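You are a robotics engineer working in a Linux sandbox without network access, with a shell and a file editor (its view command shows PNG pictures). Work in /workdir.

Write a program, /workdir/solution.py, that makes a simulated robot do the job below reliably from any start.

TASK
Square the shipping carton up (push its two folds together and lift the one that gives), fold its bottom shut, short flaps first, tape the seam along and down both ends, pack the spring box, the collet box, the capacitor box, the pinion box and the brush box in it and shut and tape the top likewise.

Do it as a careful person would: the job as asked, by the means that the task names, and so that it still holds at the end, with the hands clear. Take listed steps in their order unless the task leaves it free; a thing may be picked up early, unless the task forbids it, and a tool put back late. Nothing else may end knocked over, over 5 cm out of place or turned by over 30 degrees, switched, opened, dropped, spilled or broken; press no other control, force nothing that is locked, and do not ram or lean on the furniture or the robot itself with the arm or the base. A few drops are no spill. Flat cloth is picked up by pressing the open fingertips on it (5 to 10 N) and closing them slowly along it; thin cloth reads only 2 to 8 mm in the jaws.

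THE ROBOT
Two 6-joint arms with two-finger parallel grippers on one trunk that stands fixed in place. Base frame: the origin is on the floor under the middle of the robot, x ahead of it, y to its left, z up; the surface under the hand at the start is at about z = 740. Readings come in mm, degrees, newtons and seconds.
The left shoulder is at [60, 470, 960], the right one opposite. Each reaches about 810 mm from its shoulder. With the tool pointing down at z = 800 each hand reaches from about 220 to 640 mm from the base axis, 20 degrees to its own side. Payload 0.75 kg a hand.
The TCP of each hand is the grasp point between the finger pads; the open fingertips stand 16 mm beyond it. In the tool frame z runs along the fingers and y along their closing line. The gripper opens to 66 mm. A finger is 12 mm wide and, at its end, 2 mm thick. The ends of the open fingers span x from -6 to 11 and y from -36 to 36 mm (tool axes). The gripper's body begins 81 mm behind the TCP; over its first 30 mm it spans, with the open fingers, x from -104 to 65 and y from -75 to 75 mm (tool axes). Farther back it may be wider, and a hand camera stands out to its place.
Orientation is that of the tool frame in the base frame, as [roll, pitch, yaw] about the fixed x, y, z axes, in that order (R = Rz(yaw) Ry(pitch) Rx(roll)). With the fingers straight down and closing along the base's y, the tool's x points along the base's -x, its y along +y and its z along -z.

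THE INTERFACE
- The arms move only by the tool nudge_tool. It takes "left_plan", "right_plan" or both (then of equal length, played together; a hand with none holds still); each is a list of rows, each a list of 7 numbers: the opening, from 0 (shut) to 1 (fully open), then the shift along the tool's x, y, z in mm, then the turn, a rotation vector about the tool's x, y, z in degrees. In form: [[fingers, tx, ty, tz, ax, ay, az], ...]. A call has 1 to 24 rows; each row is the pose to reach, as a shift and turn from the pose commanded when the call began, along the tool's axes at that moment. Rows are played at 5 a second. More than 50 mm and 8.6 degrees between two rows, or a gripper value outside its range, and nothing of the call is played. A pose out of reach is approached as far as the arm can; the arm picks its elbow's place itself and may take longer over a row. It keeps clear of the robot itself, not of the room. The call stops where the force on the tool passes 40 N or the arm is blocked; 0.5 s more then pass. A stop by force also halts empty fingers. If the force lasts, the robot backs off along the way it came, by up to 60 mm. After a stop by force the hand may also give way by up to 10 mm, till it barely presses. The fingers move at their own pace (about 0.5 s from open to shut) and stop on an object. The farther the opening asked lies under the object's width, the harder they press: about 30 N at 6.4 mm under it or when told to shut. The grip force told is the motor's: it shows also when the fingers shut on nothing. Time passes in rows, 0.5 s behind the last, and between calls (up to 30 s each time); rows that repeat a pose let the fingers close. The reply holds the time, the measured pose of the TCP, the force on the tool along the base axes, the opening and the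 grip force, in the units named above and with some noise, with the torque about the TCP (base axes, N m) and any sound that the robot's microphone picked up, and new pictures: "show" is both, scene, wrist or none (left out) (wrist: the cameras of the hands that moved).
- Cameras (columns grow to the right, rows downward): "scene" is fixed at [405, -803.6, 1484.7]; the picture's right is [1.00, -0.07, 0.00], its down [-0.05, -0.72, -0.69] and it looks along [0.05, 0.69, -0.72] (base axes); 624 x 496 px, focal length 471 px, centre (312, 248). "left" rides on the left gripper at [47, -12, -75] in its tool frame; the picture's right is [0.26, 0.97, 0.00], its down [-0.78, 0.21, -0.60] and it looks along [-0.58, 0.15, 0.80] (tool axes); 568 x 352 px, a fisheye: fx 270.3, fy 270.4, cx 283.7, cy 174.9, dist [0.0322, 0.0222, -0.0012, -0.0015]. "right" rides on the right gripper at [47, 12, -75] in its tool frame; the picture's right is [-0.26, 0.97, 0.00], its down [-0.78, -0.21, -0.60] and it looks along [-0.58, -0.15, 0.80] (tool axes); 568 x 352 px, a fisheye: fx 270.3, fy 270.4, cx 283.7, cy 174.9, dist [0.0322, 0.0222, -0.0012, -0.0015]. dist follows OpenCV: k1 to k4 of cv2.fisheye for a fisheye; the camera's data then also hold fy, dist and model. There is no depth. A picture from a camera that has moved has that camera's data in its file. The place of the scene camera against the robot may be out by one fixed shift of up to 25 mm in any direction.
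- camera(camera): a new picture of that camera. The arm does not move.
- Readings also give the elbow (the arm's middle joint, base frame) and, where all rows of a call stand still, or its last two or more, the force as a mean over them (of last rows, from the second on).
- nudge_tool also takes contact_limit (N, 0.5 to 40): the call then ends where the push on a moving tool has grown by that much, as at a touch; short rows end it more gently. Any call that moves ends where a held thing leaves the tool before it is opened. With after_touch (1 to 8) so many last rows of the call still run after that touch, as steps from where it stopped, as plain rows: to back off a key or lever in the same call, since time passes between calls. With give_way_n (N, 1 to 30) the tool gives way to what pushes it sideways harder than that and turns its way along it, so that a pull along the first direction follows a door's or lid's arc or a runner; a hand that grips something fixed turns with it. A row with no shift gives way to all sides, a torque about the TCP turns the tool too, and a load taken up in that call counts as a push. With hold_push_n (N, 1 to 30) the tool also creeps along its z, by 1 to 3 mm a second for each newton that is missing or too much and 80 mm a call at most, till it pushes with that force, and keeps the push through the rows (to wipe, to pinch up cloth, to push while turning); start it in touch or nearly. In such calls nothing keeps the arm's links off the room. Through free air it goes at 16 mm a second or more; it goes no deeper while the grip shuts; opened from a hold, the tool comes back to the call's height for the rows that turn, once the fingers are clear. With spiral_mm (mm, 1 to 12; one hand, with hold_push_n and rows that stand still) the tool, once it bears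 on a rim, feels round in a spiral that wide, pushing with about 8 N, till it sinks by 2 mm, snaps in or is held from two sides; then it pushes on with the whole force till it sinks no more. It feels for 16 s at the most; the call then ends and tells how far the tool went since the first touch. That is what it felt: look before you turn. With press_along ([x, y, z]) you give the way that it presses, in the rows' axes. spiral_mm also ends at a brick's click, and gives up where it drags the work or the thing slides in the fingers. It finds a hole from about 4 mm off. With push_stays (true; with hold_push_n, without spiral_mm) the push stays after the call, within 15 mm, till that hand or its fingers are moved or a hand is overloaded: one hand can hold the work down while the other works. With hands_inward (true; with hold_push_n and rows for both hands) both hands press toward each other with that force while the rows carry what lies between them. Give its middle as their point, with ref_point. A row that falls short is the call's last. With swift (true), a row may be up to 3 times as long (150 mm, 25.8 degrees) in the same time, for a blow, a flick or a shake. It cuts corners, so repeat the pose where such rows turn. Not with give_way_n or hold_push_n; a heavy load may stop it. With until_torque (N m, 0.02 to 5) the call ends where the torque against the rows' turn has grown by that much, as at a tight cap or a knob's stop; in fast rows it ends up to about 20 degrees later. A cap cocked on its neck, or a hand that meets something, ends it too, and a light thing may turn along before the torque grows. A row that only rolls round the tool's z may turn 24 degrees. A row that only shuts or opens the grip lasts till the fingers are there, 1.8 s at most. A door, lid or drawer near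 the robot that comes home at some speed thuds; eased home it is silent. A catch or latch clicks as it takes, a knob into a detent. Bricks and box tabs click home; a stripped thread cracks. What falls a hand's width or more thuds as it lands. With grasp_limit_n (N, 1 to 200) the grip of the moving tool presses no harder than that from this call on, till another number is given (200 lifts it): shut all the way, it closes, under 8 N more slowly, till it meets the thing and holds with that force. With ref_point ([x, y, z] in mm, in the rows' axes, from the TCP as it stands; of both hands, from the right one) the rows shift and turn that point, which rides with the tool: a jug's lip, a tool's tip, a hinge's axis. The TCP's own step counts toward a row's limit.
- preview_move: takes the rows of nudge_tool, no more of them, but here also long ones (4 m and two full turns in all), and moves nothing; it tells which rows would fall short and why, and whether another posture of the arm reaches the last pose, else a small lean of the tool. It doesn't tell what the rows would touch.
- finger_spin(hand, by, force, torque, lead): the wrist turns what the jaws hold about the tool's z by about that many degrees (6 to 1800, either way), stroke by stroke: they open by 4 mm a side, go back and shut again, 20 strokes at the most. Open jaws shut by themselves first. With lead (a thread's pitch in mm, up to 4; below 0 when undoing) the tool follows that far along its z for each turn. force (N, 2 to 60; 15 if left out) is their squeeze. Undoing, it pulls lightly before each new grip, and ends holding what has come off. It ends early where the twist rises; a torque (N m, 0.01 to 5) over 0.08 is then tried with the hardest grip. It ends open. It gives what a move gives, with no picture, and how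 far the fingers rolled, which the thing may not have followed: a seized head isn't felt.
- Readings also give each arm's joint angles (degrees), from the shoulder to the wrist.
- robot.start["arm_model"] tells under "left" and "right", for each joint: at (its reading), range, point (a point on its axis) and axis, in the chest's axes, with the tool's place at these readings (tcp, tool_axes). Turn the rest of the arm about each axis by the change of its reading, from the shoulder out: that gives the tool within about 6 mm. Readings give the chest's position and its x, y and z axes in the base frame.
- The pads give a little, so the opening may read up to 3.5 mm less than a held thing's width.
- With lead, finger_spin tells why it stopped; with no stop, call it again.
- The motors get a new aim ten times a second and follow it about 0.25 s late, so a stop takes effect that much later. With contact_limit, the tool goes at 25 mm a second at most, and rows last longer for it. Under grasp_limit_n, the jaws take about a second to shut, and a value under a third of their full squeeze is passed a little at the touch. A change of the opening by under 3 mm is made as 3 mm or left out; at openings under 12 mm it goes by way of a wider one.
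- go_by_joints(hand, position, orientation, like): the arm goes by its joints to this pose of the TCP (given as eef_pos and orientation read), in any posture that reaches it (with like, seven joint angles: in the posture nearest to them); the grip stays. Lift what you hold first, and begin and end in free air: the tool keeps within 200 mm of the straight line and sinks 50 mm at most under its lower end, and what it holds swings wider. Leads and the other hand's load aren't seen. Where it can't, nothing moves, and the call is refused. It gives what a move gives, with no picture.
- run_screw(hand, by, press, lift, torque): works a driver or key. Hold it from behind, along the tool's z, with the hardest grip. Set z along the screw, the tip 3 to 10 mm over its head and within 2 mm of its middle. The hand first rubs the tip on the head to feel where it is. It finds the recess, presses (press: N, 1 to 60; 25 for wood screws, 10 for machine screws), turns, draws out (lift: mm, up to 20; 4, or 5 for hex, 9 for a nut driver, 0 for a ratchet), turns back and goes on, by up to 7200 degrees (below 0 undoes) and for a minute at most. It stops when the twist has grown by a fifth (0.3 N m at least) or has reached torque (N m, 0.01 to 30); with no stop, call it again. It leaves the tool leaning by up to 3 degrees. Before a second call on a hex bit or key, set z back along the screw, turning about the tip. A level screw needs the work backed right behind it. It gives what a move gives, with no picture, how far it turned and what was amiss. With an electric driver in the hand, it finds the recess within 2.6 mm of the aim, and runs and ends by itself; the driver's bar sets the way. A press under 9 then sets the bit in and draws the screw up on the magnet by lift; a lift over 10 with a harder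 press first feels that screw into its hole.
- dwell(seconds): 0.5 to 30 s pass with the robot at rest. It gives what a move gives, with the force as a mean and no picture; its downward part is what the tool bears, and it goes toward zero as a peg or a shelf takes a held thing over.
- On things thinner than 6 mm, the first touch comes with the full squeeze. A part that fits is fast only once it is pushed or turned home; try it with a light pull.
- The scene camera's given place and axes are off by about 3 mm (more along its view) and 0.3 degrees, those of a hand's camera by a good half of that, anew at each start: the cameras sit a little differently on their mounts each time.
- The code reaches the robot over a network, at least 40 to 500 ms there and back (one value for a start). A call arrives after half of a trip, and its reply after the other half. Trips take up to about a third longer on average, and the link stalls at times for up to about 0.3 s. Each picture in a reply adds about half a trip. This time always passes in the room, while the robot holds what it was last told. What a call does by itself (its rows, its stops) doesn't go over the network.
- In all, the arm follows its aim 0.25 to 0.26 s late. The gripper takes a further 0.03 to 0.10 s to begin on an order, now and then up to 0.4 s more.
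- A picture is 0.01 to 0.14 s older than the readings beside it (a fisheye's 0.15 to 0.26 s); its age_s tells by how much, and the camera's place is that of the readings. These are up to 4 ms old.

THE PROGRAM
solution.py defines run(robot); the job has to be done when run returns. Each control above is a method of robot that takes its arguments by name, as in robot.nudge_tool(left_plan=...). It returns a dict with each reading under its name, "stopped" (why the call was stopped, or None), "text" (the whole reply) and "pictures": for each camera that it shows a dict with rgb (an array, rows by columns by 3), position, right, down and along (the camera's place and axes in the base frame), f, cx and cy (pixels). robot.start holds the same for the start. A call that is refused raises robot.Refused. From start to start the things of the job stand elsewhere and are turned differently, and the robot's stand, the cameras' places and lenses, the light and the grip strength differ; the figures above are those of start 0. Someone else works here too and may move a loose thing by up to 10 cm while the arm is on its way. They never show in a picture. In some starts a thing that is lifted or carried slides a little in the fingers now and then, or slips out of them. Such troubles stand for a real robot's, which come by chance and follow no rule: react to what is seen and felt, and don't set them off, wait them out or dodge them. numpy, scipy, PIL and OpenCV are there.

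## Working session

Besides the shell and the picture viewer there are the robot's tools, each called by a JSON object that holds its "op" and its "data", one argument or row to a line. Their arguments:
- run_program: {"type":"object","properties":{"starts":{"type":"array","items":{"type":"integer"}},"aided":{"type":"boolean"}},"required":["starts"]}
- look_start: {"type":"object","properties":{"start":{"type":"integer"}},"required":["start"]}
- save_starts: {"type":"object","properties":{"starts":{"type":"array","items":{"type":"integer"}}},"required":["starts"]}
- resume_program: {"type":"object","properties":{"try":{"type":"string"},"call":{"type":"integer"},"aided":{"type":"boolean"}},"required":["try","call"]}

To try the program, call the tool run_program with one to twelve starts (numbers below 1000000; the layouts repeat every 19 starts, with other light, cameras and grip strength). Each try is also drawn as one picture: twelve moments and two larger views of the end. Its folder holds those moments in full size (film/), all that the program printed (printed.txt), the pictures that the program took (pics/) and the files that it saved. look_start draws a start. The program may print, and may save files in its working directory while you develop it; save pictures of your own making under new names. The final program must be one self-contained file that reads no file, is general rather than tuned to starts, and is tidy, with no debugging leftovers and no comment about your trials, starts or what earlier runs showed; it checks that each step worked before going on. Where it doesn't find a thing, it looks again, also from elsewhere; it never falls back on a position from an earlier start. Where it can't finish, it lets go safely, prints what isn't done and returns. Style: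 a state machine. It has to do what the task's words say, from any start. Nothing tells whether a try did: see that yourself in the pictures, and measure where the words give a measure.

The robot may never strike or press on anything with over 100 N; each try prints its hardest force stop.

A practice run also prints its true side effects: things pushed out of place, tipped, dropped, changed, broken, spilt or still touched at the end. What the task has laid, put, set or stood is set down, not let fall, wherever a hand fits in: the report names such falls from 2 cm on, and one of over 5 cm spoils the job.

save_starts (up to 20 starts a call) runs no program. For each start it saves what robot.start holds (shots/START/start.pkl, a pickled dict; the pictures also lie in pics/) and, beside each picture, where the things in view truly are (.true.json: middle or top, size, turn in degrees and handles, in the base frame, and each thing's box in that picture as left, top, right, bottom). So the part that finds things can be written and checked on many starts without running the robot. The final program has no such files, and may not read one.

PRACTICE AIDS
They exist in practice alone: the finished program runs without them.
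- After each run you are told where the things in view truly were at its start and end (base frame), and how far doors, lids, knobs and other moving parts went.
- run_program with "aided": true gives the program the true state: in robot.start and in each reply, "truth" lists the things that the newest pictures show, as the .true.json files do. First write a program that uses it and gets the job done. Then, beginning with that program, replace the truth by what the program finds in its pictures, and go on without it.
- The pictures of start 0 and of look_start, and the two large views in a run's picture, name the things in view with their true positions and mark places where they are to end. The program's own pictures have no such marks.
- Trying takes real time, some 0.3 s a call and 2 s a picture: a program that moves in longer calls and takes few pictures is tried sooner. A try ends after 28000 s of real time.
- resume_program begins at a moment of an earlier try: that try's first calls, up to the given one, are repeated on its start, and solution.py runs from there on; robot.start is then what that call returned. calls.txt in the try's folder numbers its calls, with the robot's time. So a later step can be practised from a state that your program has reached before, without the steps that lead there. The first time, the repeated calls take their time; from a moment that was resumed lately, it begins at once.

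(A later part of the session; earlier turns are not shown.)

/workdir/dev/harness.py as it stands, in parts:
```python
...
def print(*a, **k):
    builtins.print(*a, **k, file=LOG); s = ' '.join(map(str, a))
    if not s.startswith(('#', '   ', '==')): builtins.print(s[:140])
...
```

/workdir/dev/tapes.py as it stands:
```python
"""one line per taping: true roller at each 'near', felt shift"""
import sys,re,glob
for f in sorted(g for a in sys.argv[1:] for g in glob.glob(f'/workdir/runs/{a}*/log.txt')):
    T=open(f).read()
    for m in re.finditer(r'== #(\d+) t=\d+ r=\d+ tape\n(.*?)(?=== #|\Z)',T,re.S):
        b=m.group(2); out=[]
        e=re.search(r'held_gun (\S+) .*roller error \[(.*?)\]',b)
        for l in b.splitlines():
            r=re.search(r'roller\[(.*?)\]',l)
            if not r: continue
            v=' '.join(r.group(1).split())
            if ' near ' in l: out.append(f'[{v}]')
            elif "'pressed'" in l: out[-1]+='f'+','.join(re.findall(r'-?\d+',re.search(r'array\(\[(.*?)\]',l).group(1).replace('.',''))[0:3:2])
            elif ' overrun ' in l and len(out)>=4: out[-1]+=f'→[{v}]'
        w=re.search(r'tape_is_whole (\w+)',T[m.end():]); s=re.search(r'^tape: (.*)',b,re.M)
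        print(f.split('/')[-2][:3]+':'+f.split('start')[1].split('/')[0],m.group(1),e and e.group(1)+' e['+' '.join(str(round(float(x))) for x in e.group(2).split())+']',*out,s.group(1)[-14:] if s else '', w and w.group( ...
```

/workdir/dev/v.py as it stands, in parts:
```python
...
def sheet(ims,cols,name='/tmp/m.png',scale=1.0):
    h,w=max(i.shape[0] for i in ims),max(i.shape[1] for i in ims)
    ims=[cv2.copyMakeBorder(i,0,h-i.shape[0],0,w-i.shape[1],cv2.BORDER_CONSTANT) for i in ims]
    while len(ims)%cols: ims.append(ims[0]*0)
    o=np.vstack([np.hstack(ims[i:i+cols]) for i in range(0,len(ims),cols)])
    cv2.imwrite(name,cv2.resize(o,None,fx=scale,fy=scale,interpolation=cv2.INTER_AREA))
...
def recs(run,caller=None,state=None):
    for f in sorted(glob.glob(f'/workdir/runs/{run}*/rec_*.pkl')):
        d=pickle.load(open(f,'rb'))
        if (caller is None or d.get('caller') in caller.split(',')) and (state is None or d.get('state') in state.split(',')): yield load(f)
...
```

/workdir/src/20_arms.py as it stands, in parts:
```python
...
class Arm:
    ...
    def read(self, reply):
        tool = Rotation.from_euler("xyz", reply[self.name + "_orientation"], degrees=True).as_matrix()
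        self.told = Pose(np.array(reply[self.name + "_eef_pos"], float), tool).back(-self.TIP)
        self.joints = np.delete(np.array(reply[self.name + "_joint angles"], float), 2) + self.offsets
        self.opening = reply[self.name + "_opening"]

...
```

```bash
cd /workdir; cp -r src keep/src_120; ls runs | tail -20; python dev/tapes.py 120_ 2>&1 | tail -40
```

```text
115_start555555
115_start900001
116_start1014
116_start1018
116_start20003
117_start20003
118_start20003
119_start20003
120_start1014
120_start1018
120_start20003
120_start2001
120_start2002
120_start2003
120_start2004
120_start2005
120_start2006
120_start2007
120_start2008
120_start2009
120:1014 298 0.83 e[3 -1 -1] [131 1 -46]f-21,0 [97 -4 18]f0,-2 [24 -7 13]f0,-2 [-127 -9 -19]f17,-2→[-125 -15 -58]  True
120:1014 766 0.83 e[2 -2 2] [130 5 -50]f-23,0 [89 -3 20]f0,-2 [18 -3 17]f0,-3 [-129 -5 -19]f16,-3→[-124 -2 -54]  True
120:1018 256 0.84 e[1 -3 -5] [133 -4 -50]f-23,0 [95 -13 12]f0,4 [97 -6 12]f0,3 [27 -11 12]f0,4 [26 -11 14]f0,3 [27 4 12]f0,3→[-109 2 10] [-126 5 -17]f7,3→[-126 9 -52]  True
120:1018 769 0.86 e[2 -2 -4] [134 -7 -51]f-24,0 [100 -1 18]f0,-2 [28 -2 14]f0,-2 [-127 -8 -20]f10,-2→[-125 -3 -56]  True
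120:20003 222 0.77 e[2 -1 0] [127 3 -47]f-19,0 [95 0 16]f0,-2 [24 -1 13]f0,-1 [-127 -5 -14]f14,-1→[-124 -9 -52]  True
120:20003 764 0.75 e[3 -2 1] [131 4 -49]f-20,0 [92 -4 20]f0,-3 [21 -6 14]f0,-3 [-126 -10 -18]f14,-3→[-126 -3 -55]  True
120:2001 262 0.76 e[0 0 0] [129 -2 -53]f-19,0 [94 -5 13]f0,0 [22 -10 13]f0,0 [25 -11 14]f0,1 [25 5 12]f0,0→[-124 -7 -2] [-127 -6 -18]f9,0→[-125 1 -57]  True
120:2001 762 0.76 e[0 0 2] [131 -1 -51]f-21,0 [97 2 16]f0,-0 [23 -1 14]f0,-0 [-126 -5 -22]f15,-0→[-125 -4 -58]  True
120:2002 291 0.76 e[2 -3 3] [132 8 -47]f-20,0 [99 5 17]f0,-1 [29 2 13]f0,-1 [-127 -4 -17]f9,-1→[-125 2 -51]  True
120:2002 750 0.82 e[2 0 5] [129 4 -52]f-21,0 [95 6 16]f0,-2 [26 -2 14]f0,-2 [-125 -4 -18]f9,-2→[-125 -3 -54]  True
120:2003 221 0.83 e[4 -2 0] [134 3 -45]f-22,0 [97 1 16]f0,-3 [25 -5 16]f0,-3 [-126 -7 -20]f11,-3→[-125 -4 -54]  True
120:2003 713 0.83 e[5 -3 0] [133 0 -48]f-22,0 [97 2 18]f0,-5 [20 -3 13]f0,-4 [-125 -6 -22]f13,-4→[-125 -1 -56]  True
120:2004 278 0.83 e[3 -4 -2] [132 0 -45]f-21,0 [102 -4 16]f0,-2 [27 -9 13]f0,-2 [-126 -7 -20]f6,-2→[-126 -4 -53]  True
120:2004 860 0.76 e[0 -3 4] [134 2 -52]f-23,0 [102 5 15]f0,0 [27 -1 13]f0,1 [-124 -2 -18]f6,1→[-124 -1 -53]  True
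120:2005 262 0.88 e[-1 -4 2] [132 2 -51]f-21,0 [96 1 13]f0,1 [26 -8 14]f0,0 [-126 -14 -15]f14,0 [-127 -20 -31]f16,0→[-126 -18 -55]  False
120:2005 374 0.87 e[-1 -4 -1] [134 6 -47]f-22,0 [100 1 15]f0,1 [24 -4 13]f0,0 [-127 -10 -17]f10,0→[-126 -17 -53]  True
120:2005 875 0.89 e[-1 -2 -2] [129 -3 -52]f-20,0 [90 -1 16]f0,-0 [19 -2 15]f0,-1 [-130 -3 -14]f17,-1→[-126 -3 -51]  True
120:2006 220 0.80 e[2 2 -2] [131 2 -47]f-18,0 [96 1 17]f0,-2 [26 -4 13]f0,-2 [-127 -5 -19]f12,-2→[-126 -2 -53]  True
120:2006 721 0.84 e[2 1 -1] [130 -3 -51]f-19,0 [93 -2 16]f0,-3 [22 -2 13]f0,-3 [-125 -6 -18]f16,-3→[-125 -3 -55]  True
120:2007 305 0.83 e[2 -2 -1] [130 1 -46]f-21,0 [97 -2 18]f0,-2 [24 -4 15]f0,-3 [-127 -4 -19]f14,-3→[-126 -17 -57]  True
120:2007 824 0.81 e[2 -2 0] [128 -3 -49]f-19,0 [90 -2 16]f0,-2 [17 0 15]f0,-2 [-127 1 -18]f15,-2→[-126 4 -56]  True
120:2008 268 0.86 e[-3 0 -2] [128 -1 -51]f-19,0 [94 -3 13]f0,2 [23 -10 14]f0,3 [-128 -14 -22]f11,3→[-126 -5 -56]  False
120:2008 373 0.77 e[-3 1 -3] [126 0 -59]f-19,0 [99 4 11]f0,8 [23 -6 12]f0,9 [-127 -5 -24]f6,9→[-127 -4 -56]  True
120:2008 883 0.90 e[0 1 -7] [130 -8 -53]f-19,0 [96 -8 18]f0,-0 [26 -10 13]f0,-0 [-126 -14 -24]f12,-0→[-126 -11 -58]  True
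120:2009 231 0.75 e[1 0 4] [128 5 -49]f-20,0 [97 4 14]f0,-0 [27 2 16]f0,-0 [-125 -2 -17]f13,-0→[-125 4 -54]  True
120:2009 761 0.82 e[1 0 3] [129 3 -51]f-21,0 [97 2 18]f0,-2 [22 1 15]f0,-2 [-128 -2 -19]f17,-2→[-125 2 -56]  True
```

```bash
cd /workdir; grep -n "tape" runs/120_start2005/log.txt | tail -40; echo; grep -n "tape" runs/120_start2008/log.txt | tail -40
```

```text
89:== #262 t=694 r=373 tape
132:== #345 t=880 r=478 check_tape
133:   tape_is_whole False 
134:   tape_is_whole False 
135:check_tape: the tape is not whole
140:== #374 t=949 r=508 tape
178:== #447 t=1119 r=606 check_tape
179:   tape_is_whole True 
309:== #875 t=2115 r=1108 tape
348:== #955 t=2296 r=1214 check_tape
349:   tape_is_whole True 
350:The carton is packed, shut and taped.

89:== #268 t=720 r=380 tape
128:== #345 t=899 r=477 check_tape
129:   tape_is_whole False 
130:   tape_is_whole False 
131:check_tape: the tape is not whole
136:== #373 t=968 r=507 tape
175:== #450 t=1146 r=606 check_tape
176:   tape_is_whole True 
313:== #883 t=2188 r=1112 tape
351:== #961 t=2370 r=1213 check_tape
352:   tape_is_whole True 
353:The carton is packed, shut and taped.
```

```bash
cd /workdir; grep -n -A45 "def tape_is_whole" src/30_vision.py; grep -n -A25 "def check_tape" src/40_job.py; sed -n 89,140p runs/120_start2005/log.txt; cat dev/v.py | head -80
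```

```text
397:    def tape_is_whole(self, views, carton, depth):
398-        """Whether a band more orange than the card beside it runs along the seam and so far down both ends."""
399-        lid = fit(views, "carton", partial(slid, carton), [8, 8, 4], (10, 7, 5, 3, 3)).lid
400-        end, across = Carton.LENGTH / 2 + Carton.BOARD, np.outer([-58, -50, -42, -10, 0, 10, 42, 50, 58], Y)
401-        path = [(x * X, Z) for x in range(-100, 101, 20)]
402-        path += [(side * end * X - z * Z, side * X) for side in (1, -1) for z in range(10, depth + 1, 20)]
403-        verdicts = []
404-        for place, normal in path:
405-            points, surpluses = lid.at(place + across), []
406-            for view in views:
407-                pixels = view.project(points)
408-                if unit(view.pose.p - lid.at(place)) @ lid.R @ normal > 0.2 and view.shows(pixels).all():
409-                    orange = view.at(view.chroma, pixels).sum(1)
410-                    surpluses.append(np.median(orange[3:6]) - np.median(np.delete(orange, [3, 4, 5])))
411-            verdicts += [max(surpluses) > 0.1] if surpluses else []
412-        return all(verdicts) and len(verdicts) > 0.75 * len(path)
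413-
414-    def find(self, views, kind, shapes, covers):
415-        """Finds the gun or a box by its colour, as one of its shapes; gives it and its support, less for a half-hidden box."""
416-        best = None, 0.0
417-        colour, radius, turns = ("tape", 63, range(-180, 180, 12)) if kind == "gun" else (kind, 21, range(0, 180, 15))
418-        for shape in shapes:
419-            patches = spots(views, colour, shape.pose.p[2], covers)
420-            for place in [place for place in patches if all(gap(block, place) > 5 for block in covers)][:8]:
421-                for option in search(views, kind, shape.moved(Pose(place, shape.pose.R)), radius, turns, 2):
422-                    thing, share = self.refine(views, kind, option, covers, (7, 5, 3, 3))
423-                    hidden = 0 if kind == "gun" else min((~view.shows(view.project(thing.footprint()))).sum() for view in views)
424-                    best = max(best, (thing, share - 0.15 * (hidden + (shape is not shapes[0]))), key=lambda result: result[1])
425-                if best[1] >= self.SURE:
426-                    return best
427-            if best[1] >= self.PLAIN:
428-                break
429-        return best
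430-
431-    def register(self, view, carton):
432-        """Finds a hand camera's pose from the carton that it shows."""
433-        view.spread = np.repeat([15, 4.0], 3)
434-        for right, down in itertools.product((0, 5, -5), repeat=2):
435-            view.adjust(np.r_[0, 0, 0, view.given.R @ [right, down, 0]])
436-            fit([view], "carton", lambda x: carton, [], (32, 28, 20, 14, 10, 7, 5, 3, 3))
437-            if support([view], "carton", carton) > self.PLAIN:
438-                return True
439-        return False
440-
441-    def calibrate(self, scene, carton, shots):
442-        """Finds the errors of the scene camera and of the arms from views of the flat carton: {arm: [(joints, view)]}."""
1024:    def check_tape(self):
1025-        """Looks whether the tape runs all along the seam and down both ends; if not, from lower down too, as it may glare."""
1026-        shut, views, self.fresh_tape = self.carton.bent(range(4), 90.0), [], False
1027-        for left, right in (([-300, 90, 200], [225, -160, 165]), ([-270, 130, 130], [215, -170, 100])):
1028-            self.peer(self.left, shut.lid.at(left), shut.lid.at([-80, 0, 0]))
1029-            self.peer(self.right, shut.lid.at(right), shut.lid.at([95, 0, 0]))
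1030-            views += self.eyes.views("scene", "left", "right")
1031-            if self.eyes.tape_is_whole(views, shut, 50 if self.tries["check_tape"] < 3 else 30):
1032-                self.carton, self.taped = shut, self.taped + 1
1033-                return self.tries.clear()
1034-        self.expect()
1035-        raise Setback("the tape is not whole")
1036-
1037-    def note(self, what):
1038-        pass
1039-
1040-
1041-def run(robot):
1042-    Job(robot).run()
== #262 t=694 r=373 tape
   held_gun 0.88 hold[-40. -17. -11.] s33 roller error [-1.3 -3.8  1.5] 
   locate 0.91 d[2 0 0] y0 w-1 b0/1/-3/-0  C[ 442 -161  864] y-44 t0 w87 b89/53/89/48 
#279 held l[-11  -4   5]o66 r[-2  1  6]o22 C[ 443 -160  864] y-44 t0 w87 b90/90/90/90 roller[158  -2  90] lean9 hold[-41 -19  -9] s34
   refine 0.90 d[-2  0  0] y1 w-1 b0/-0/-0/-0  C[ 443 -160  864] y-44 t0 w87 b90/90/90/90 
#283 near l[-11  -4   5]o66 r[ 0  0 -1]o22  roller[132   2 -51] lean9 hold[-41 -19  -8] s34
#284 ('land', -16) l[-11  -4   5]o66 r[-7  8 -2]o22  roller[126   4 -53] lean11 hold[-42 -20  -9] s34
#285 ('land', -4) l[-11  -4   5]o66 r[-1 -1 -2]o23  roller[127   2 -52] lean13 hold[-42 -20  -8] s34
#286 ('land', 0) l[-11  -4   5]o66 r[ 1 -3 -2]o23  roller[126   0 -53] lean13 hold[-43 -20  -8] s34
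#286 ('pressed', array([-21.,   0.,   0.])) l[-11  -4   5]o66 r[ 1 -3 -2]o23  roller[126   0 -53] lean13 hold[-43 -20  -8] s34
#287 rolled l[-11  -4   5]o66 r[-1 -4 -2]o23  roller[126  -2 -22] lean13 hold[-42 -20  -9] s34 rip
#288 overrun l[-11  -4   5]o66 r[-4  4  4]o23  roller[119   3   8] lean14 hold[-43 -20 -10] s34 rip
#292 near l[-11  -4   5]o66 r[ 0 -1  0]o22  roller[96  1 13] lean12 hold[-43 -20  -9] s34 rip
#293 ('land', 1) l[-11  -4   5]o66 r[-2 -2  1]o22 C[ 443 -160  864] y-44 t0 w88 b90/90/90/90 roller[97 -2 11] lean12 hold[-43 -20  -9] s34
#293 ('pressed', array([0., 0., 1.])) l[-11  -4   5]o66 r[-2 -2  1]o22  roller[97 -2 11] lean12 hold[-43 -20  -9] s34
#294 rolled l[-11  -4   5]o66 r[-2 -1  0]o22 C[ 444 -160  864] y-44 t0 w88 b90/90/90/90 roller[65 -5 11] lean12 hold[-42 -20 -10] s35 rip
#295 rolled l[-11  -4   5]o66 r[-1 -1  0]o22  roller[36 -5 11] lean12 hold[-43 -21 -10] s34 rip
#296 rolled l[-11  -4   5]o66 r[-3 -1 -1]o22  roller[ 6 -8 11] lean12 hold[-42 -21 -11] s34 rip
#297 overrun l[-11  -4   5]o66 r[-3 -1 -1]o22  roller[ 6 -5 11] lean12 hold[-42 -21 -10] s34
#299 held l[-1  3  5]o0 r[-2  2  0]o22 C[ 445 -156  864] y-45 t0 w88 b90/90/90/90 roller[  6 -10  32] lean12 hold[-42 -21 -11] s34
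#301 near l[-1  3  5]o0 r[ 0 -2 -1]o22 C[ 445 -156  864] y-45 t0 w87 b90/90/90/90 roller[26 -8 14] lean12 hold[-42 -21 -10] s34
#302 ('land', -1) l[-1  3  5]o0 r[-1 -3  0]o22  roller[24 -8 11] lean12 hold[-42 -21 -10] s34 rip
#302 ('pressed', array([0., 0., 0.])) l[-1  3  5]o0 r[-1 -3  0]o22  roller[24 -8 11] lean12 hold[-42 -21 -10] s34
#303 rolled l[-1  3  5]o0 r[-2 -2  0]o22  roller[-15 -10  11] lean12 hold[-42 -21 -11] s34 rip
#304 rolled l[-1  3  5]o0 r[-3 -3 -1]o22  roller[-53 -13  11] lean12 hold[-42 -21 -11] s33 rip
#305 rolled l[-1  3  5]o0 r[-1 -2 -1]o22  roller[-92 -14  11] lean12 hold[-41 -22 -11] s34 rip
#306 overrun l[-1  2  5]o0 r[-7  4 -8]o22  roller[-120  -18    5] lean12 hold[-41 -22 -12] s34
#311 near l[-1  2  5]o0 r[-2  0  1]o22  roller[-126  -14  -15] lean54 hold[-43 -24 -12] s34
#312 ('land', -10) l[-1  2  5]o0 r[ 6 -4  2]o23 C[ 445 -157  864] y-45 t0 w87 b90/90/90/90 roller[-128  -10  -25] lean49 hold[-42 -24 -11] s33 snap, rip
#313 ('land', -3) l[1 1 5]o0 r[ 0 -1  4]o24  roller[-125  -17  -25] lean49 hold[-44 -23 -12] s35
#314 ('land', -1) l[1 1 5]o0 r[-2  0  4]o24  roller[-127  -21  -27] lean48 hold[-43 -23 -13] s36
#314 ('pressed', array([14.,  0.,  0.])) l[1 1 5]o0 r[-2  0  4]o24  roller[-127  -21  -27] lean48 hold[-43 -23 -13] s36
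#315 rolled l[1 1 5]o0 r[-2 -1  4]o24 C[ 446 -157  864] y-45 t0 w87 b90/90/90/90 roller[-126  -20  -48] lean48 hold[-43 -23 -13] s35
#320 near l[1 1 6]o0 r[ 0  1 -1]o24  roller[-127  -20  -31] lean48 hold[-44 -24 -13] s36
#321 ('land', -2) l[1 1 6]o0 r[0 0 0]o24 C[ 446 -158  864] y-45 t0 w88 b90/90/90/90 roller[-127  -19  -32] lean47 hold[-44 -22 -13] s36
#321 ('pressed', array([16.,  0.,  0.])) l[1 1 6]o0 r[0 0 0]o24  roller[-127  -19  -32] lean47 hold[-44 -22 -13] s36
#322 rolled l[1 1 6]o0 r[0 0 2]o24 C[ 447 -159  864] y-45 t0 w88 b90/90/90/90 roller[-126  -19  -50] lean48 hold[-43 -22 -13] s36 rip
#323 overrun l[2 1 6]o0 r[0 1 2]o24  roller[-126  -18  -55] lean47 hold[-44 -23 -13] s36
#325 cut l[2 1 6]o0 r[ 0  2 -7]o24  roller[-220  -15   58] lean24 hold[-43 -25 -15] s34 snap
== #326 t=828 r=452 put_gun
#335 down r[ 6 -3 11]o22 C[ 446 -154  864] y-44 t0 w88 b90/90/90/90 roller[ 533  -10 -146] lean83 hold[-56 -17 -11] s66
   locate han 0.94 at [ 662. -501.  769.] ? 
   carton 0.97 d[ 4 -3  0] y-0 w-1 b0/-0/0/-0  C[ 446 -154  864] y-44 t0 w88 b90/90/90/90 
== #345 t=880 r=478 check_tape
   tape_is_whole False 
   tape_is_whole False 
check_tape: the tape is not whole
   carton 0.98 d[ 3 -3  0] y-0 w-1 b0/-0/0/-0  C[ 446 -154  864] y-44 t0 w88 b90/90/90/90 
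== #365 t=923 r=499 take_gun
   locate han 0.95 at [ 663. -502.  769.] ? 
#372 gripped l[ 1 -3  2]o66 r[4 1 1]o22 
== #374 t=949 r=508 tape
"""offline vision helpers"""
import sys,glob,pickle,json,time
exec(compile(''.join(open(f).read() for f in sorted(glob.glob('/workdir/src/*.py'))),'src','exec'))
np.set_printoptions(suppress=True, precision=1, linewidth=200)
def truth(s):
    T={}
    for c in('scene','left','right'):
        for t in json.load(open(f'/workdir/shots/{s}/pics/000_{c}.true.json'))['things']: T[t['name']]=t
    return T
def overlay(view,rgb,things,s=2,covers=()):
    im=cv2.resize(np.ascontiguousarray(rgb[:,:,::-1]),None,fx=s,fy=s,interpolation=cv2.INTER_CUBIC)
    m=cv2.resize(view.clear,None,fx=s,fy=s,interpolation=cv2.INTER_NEAREST)<0.5
    im[m]=im[m]*0.8+np.array([35,0,20])
    for kind,thing in things:
        e=edges_in(view,kind,thing.blocks(),covers)
        ok=contrasts(view,kind,e,2).max(1)>0.3
        for p,o,k in zip(e.pixel,e.outline,ok):
            cv2.circle(im,(((p+0.5)*s-0.5)*16).astype(int),18,((0,255,0) if o else (255,160,0)) if k else ((0,0,255) if o else (255,0,255)),-1,cv2.LINE_AA,4)
    return im
I=upright(np.zeros(3),0)
def sheet(ims,cols,name='/tmp/m.png',scale=1.0):
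    h,w=max(i.shape[0] for i in ims),max(i.shape[1] for i in ims)
    ims=[cv2.copyMakeBorder(i,0,h-i.shape[0],0,w-i.shape[1],cv2.BORDER_CONSTANT) for i in ims]
    while len(ims)%cols: ims.append(ims[0]*0)
    o=np.vstack([np.hstack(ims[i:i+cols]) for i in range(0,len(ims),cols)])
    cv2.imwrite(name,cv2.resize(o,None,fx=scale,fy=scale,interpolation=cv2.INTER_AREA))
class Plain(namedtuple('Plain','pose half')):
    def blocks(s): return [Block(s.pose,s.half)]
def flat_truth(T):
    t=T['shipping carton']; R=axes(-turn(Z,t['yaw'])@Y,heading(t['yaw']))
    return Carton(Pose(np.array(t['centre'])+R@[75,4.6,0],R),2.0,(0.0,)*8)
h=open('/workdir/dev/harness.py').read(); exec(h[h.index('def true_carton'):h.index('class Dev')])
def unplain(v):
    if isinstance(v,tuple) and v and isinstance(v[0],str): return globals()[v[0]](*[unplain(u) for u in v[1:]])
    if isinstance(v,dict): return {k:unplain(u) for k,u in v.items()}
    return [unplain(u) for u in v] if isinstance(v,list) else v
class Rec: pass
def load(f):
    r=Rec(); r.__dict__=pickle.load(open(f,'rb')); r.n=int(f[-8:-4]); r.name=f.split('/')[-2]+':%d'%r.n
    for k in('carton','guesses','boxes','gun','gun_hold','scene'): setattr(r,k,unplain(getattr(r,k)))
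    r.arms=[Arm(n,r.last) for n in('left','right')]
    for a,c in zip(r.arms,r.calib): a.calibrate(*c)
    r.E=Eyes.__new__(Eyes); r.E.arms={a.name:a for a in r.arms}; r.views=[]
    for n,p in r.pics.items():
        p['rgb']=cv2.imdecode(np.frombuffer(p['rgb'],np.uint8),1)[:,:,::-1]
        v=View(n,p,r.scene if n=='scene' else r.E.arms[n].correction,r.arms); v.table=r.table[n]; v.rgb=p['rgb']; r.views.append(v)
    r.covers=[b.blocks()[0] for b in r.boxes.values()]+(r.gun.bulk() if r.gun and r.gun_hold is None else [])
    def true(e=None):
        c=true_carton(r.truth,e or (r.guesses or [r.carton])[0]); return c.moved(c.pose+r.gauge)
    r.true=true
    return r
def recs(run,caller=None,state=None):
    for f in sorted(glob.glob(f'/workdir/runs/{run}*/rec_*.pkl')):
        d=pickle.load(open(f,'rb'))
        if (caller is None or d.get('caller') in caller.split(',')) and (state is None or d.get('state') in state.split(',')): yield load(f)
def rec(run,n): return load(glob.glob(f'/workdir/runs/{run}*/rec_{n:04d}.pkl')[0])
class Loader(pickle.Unpickler):
    def find_class(s, m, n): return globals()[n] if n in globals() and not m.startswith(('numpy', 'scipy', 'builtins', 'collections')) else super().find_class(m, n)
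def ck(f):
    job,g=Loader(open(glob.glob('/workdir/runs/'+f)[0],'rb')).load(); job.rig.obstacles=lambda: job.clutter() + (job.carton.blocks() if job.carton else []); return job
def why(arm,poses,blocks=()):
    way=poses[:1]
    for pose in poses[1:]:
        count = int(max(way[-1].angle_to(pose) / 12, norm(pose.p - way[-1].p) / 50)) + 1
        way += [way[-1].toward(pose, (i + 1) / count) for i in range(count)]
    e=arm.ease(poses,blocks); Q=[]
    for p in way:
        q=arm.posture(arm.within_reach(p)); Q.append(q)
    Q=np.array(Q)
    return f"ease {e:.0f} slack {min(arm.slack(p) for p in way):.0f} room {arm.room(way,[arm.BENCH,arm.TABLE_TOP,*blocks]):.0f} margin {min(arm.margin(q) for q in Q):.0f} lo {Q.min(0).round()} hi {Q.max(0).round()}"
```

```bash
cd /workdir; cat > /tmp/a.py <<'E'
exec(open('/workdir/dev/v.py').read())
ims=[]
for run in ('120_start2005','120_start2008'):
    rs=list(recs(run,state='check_tape'))
    print([r.name for r in rs])
    for r in (rs[0],rs[2]):
        for v in r.views:
            if v.name!='scene' if hasattr(v,'name') else True: ims.append(v.rgb[:,:,::-1].copy())
sheet(ims,4 if len(ims)%4==0 else 3,scale=0.8)
print(len(ims))
E
python /tmp/a.py; sed -n 89,131p runs/120_start2008/log.txt | cut -c1-170
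```

```text
['120_start2005:350', '120_start2005:355', '120_start2005:452', '120_start2005:960']
['120_start2008:350', '120_start2008:355', '120_start2008:455', '120_start2008:966']
8
== #268 t=720 r=380 tape
   held_gun 0.86 hold[-50. -17.  -6.] s31 roller error [-3.   0.5 -2.4] 
   locate 0.93 d[-1  0  0] y1 w-1 b0/1/-2/0  C[ 455 -147  864] y-50 t0 w88 b89/53/89/53 
#286 held l[-11  -4   7]o66 r[ 1  1 -1]o22 C[ 457 -146  864] y-50 t0 w87 b90/90/90/90 roller[156  13  71] lean8 hold[-53 -16  -8] s31
   refine 0.94 d[-2  1  0] y2 w-0 b0/-0/-0/-0  C[ 457 -146  864] y-50 t0 w87 b90/90/90/90 
#290 near l[-10  -4   7]o66 r[-1  0  0]o22  roller[128  -1 -51] lean9 hold[-52 -16  -8] s31
#291 ('land', -16) l[-10  -4   7]o66 r[-7  8 -1]o22  roller[126   0 -53] lean12 hold[-53 -17  -7] s32
#292 ('land', -3) l[-11  -4   7]o66 r[ 0  0 -1]o23  roller[125   0 -52] lean13 hold[-53 -17  -8] s31
#293 ('land', 0) l[-11  -4   7]o66 r[ 1 -2 -1]o23  roller[128   0 -53] lean14 hold[-53 -17  -8] s31
#293 ('pressed', array([-19.,   0.,   0.])) l[-11  -4   7]o66 r[ 1 -2 -1]o23  roller[128   0 -53] lean14 hold[-53 -17  -8] s31
#294 rolled l[-10  -3   7]o66 r[ 0 -3 -2]o23  roller[125  -3 -23] lean13 hold[-53 -17  -8] s32 rip
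#295 overrun l[-10  -3   7]o66 r[-20  31   9]o22  roller[61  7 11] lean6 hold[-54 -16  -8] s32 rip, rip
#299 near l[-10  -3   7]o66 r[-1  0  1]o22  roller[94 -3 13] lean13 hold[-54 -17  -8] s32 rip
#300 ('land', 3) l[-10  -3   7]o66 r[-2 -1  3]o22 C[ 457 -146  864] y-50 t0 w88 b90/90/90/90 roller[95 -5 11] lean13 hold[-54 -17  -8] s32
#301 ('land', 0) l[-10  -3   7]o66 r[-3 -1  0]o22  roller[93 -8 11] lean13 hold[-54 -16  -8] s32
#301 ('pressed', array([0., 0., 2.])) l[-10  -3   7]o66 r[-3 -1  0]o22  roller[93 -8 11] lean13 hold[-54 -16  -8] s32
#302 rolled l[-10  -3   7]o66 r[-2 -1  0]o22  roller[65 -8 11] lean13 hold[-54 -17  -8] s32 rip
#303 rolled l[-10  -3   7]o66 r[-4  0  0]o22  roller[32 -7 11] lean13 hold[-54 -16  -8] s32 rip, rip
#304 rolled l[-10  -3   7]o66 r[-4 -3  0]o22  roller[  5 -12  11] lean13 hold[-54 -17  -8] s32 rip
#305 overrun l[-10  -3   7]o66 r[-4 -2  0]o22  roller[  3 -11  11] lean12 hold[-54 -16  -9] s32
#307 held l[-2  0  8]o0 r[-3  1  1]o22 C[ 458 -142  864] y-50 t0 w88 b90/90/90/90 roller[ 6 -9 32] lean13 hold[-54 -17  -8] s32
#309 near l[-2  0  8]o0 r[0 0 0]o22  roller[ 23 -10  14] lean13 hold[-54 -16  -9] s32
#310 ('land', 0) l[-2  0  8]o0 r[-1 -2  0]o22  roller[ 22 -10  11] lean12 hold[-54 -17  -9] s32 rip
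#310 ('pressed', array([0., 0., 3.])) l[-2  0  8]o0 r[-1 -2  0]o22  roller[ 22 -10  11] lean12 hold[-54 -17  -9] s32
#311 rolled l[-2  0  8]o0 r[-1 -2  0]o22  roller[-15 -12  11] lean13 hold[-54 -16  -8] s32 rip
#312 rolled l[-1  0  8]o0 r[-2 -1  0]o22  roller[-56 -13  11] lean12 hold[-54 -17  -9] s32 rip
#313 rolled l[-1  0  8]o0 r[-1 -1  0]o22  roller[-95 -14  11] lean12 hold[-54 -16  -9] s32 rip
#314 overrun l[-1  0  8]o0 r[-7  4 -9]o22  roller[-123  -21    2] lean12 hold[-55 -16 -10] s32
#319 near l[-1  0  8]o0 r[-2  3 -4]o22  roller[-128  -14  -22] lean55 hold[-55 -18 -10] s32
#320 ('land', -9) l[-1  0  8]o0 r[ 7 -2 -3]o23  roller[-127   -6  -33] lean50 hold[-55 -18  -9] s30 snap, rip
#321 ('land', -2) l[-1  0  8]o0 r[ 1  1 -2]o23 C[ 458 -144  864] y-50 t0 w88 b90/90/90/90 roller[-126   -6  -33] lean50 hold[-56 -18 -10] s30
#321 ('pressed', array([11.,  0.,  3.])) l[-1  0  8]o0 r[ 1  1 -2]o23  roller[-126   -6  -33] lean50 hold[-56 -18 -10] s30
#322 rolled l[-1  0  8]o0 r[-1  1 -2]o23  roller[-126   -5  -54] lean49 hold[-56 -18 -10] s30 rip
#323 overrun l[-1  0  8]o0 r[-1  1  0]o23  roller[-126   -5  -56] lean49 hold[-55 -18 -10] s30
#325 cut l[0 0 8]o0 r[ 1  1 -2]o23  roller[-232   40   60] lean22 hold[-54 -16  -9] s30 snap
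== #326 t=846 r=452 put_gun
#335 down r[ 7 -4  8]o22  roller[ 487  -67 -145] lean85 hold[-62 -15  -8] s68
   locate han 0.95 at [ 566. -541.  769.] ? 
   carton 0.98 d[ 3 -2  0] y-0 w-1 b0/-0/0/-0  C[ 458 -144  864] y-50 t0 w88 b90/90/90/90 
== #345 t=899 r=477 check_tape
   tape_is_whole False 
   tape_is_whole False 
check_tape: the tape is not whole
```

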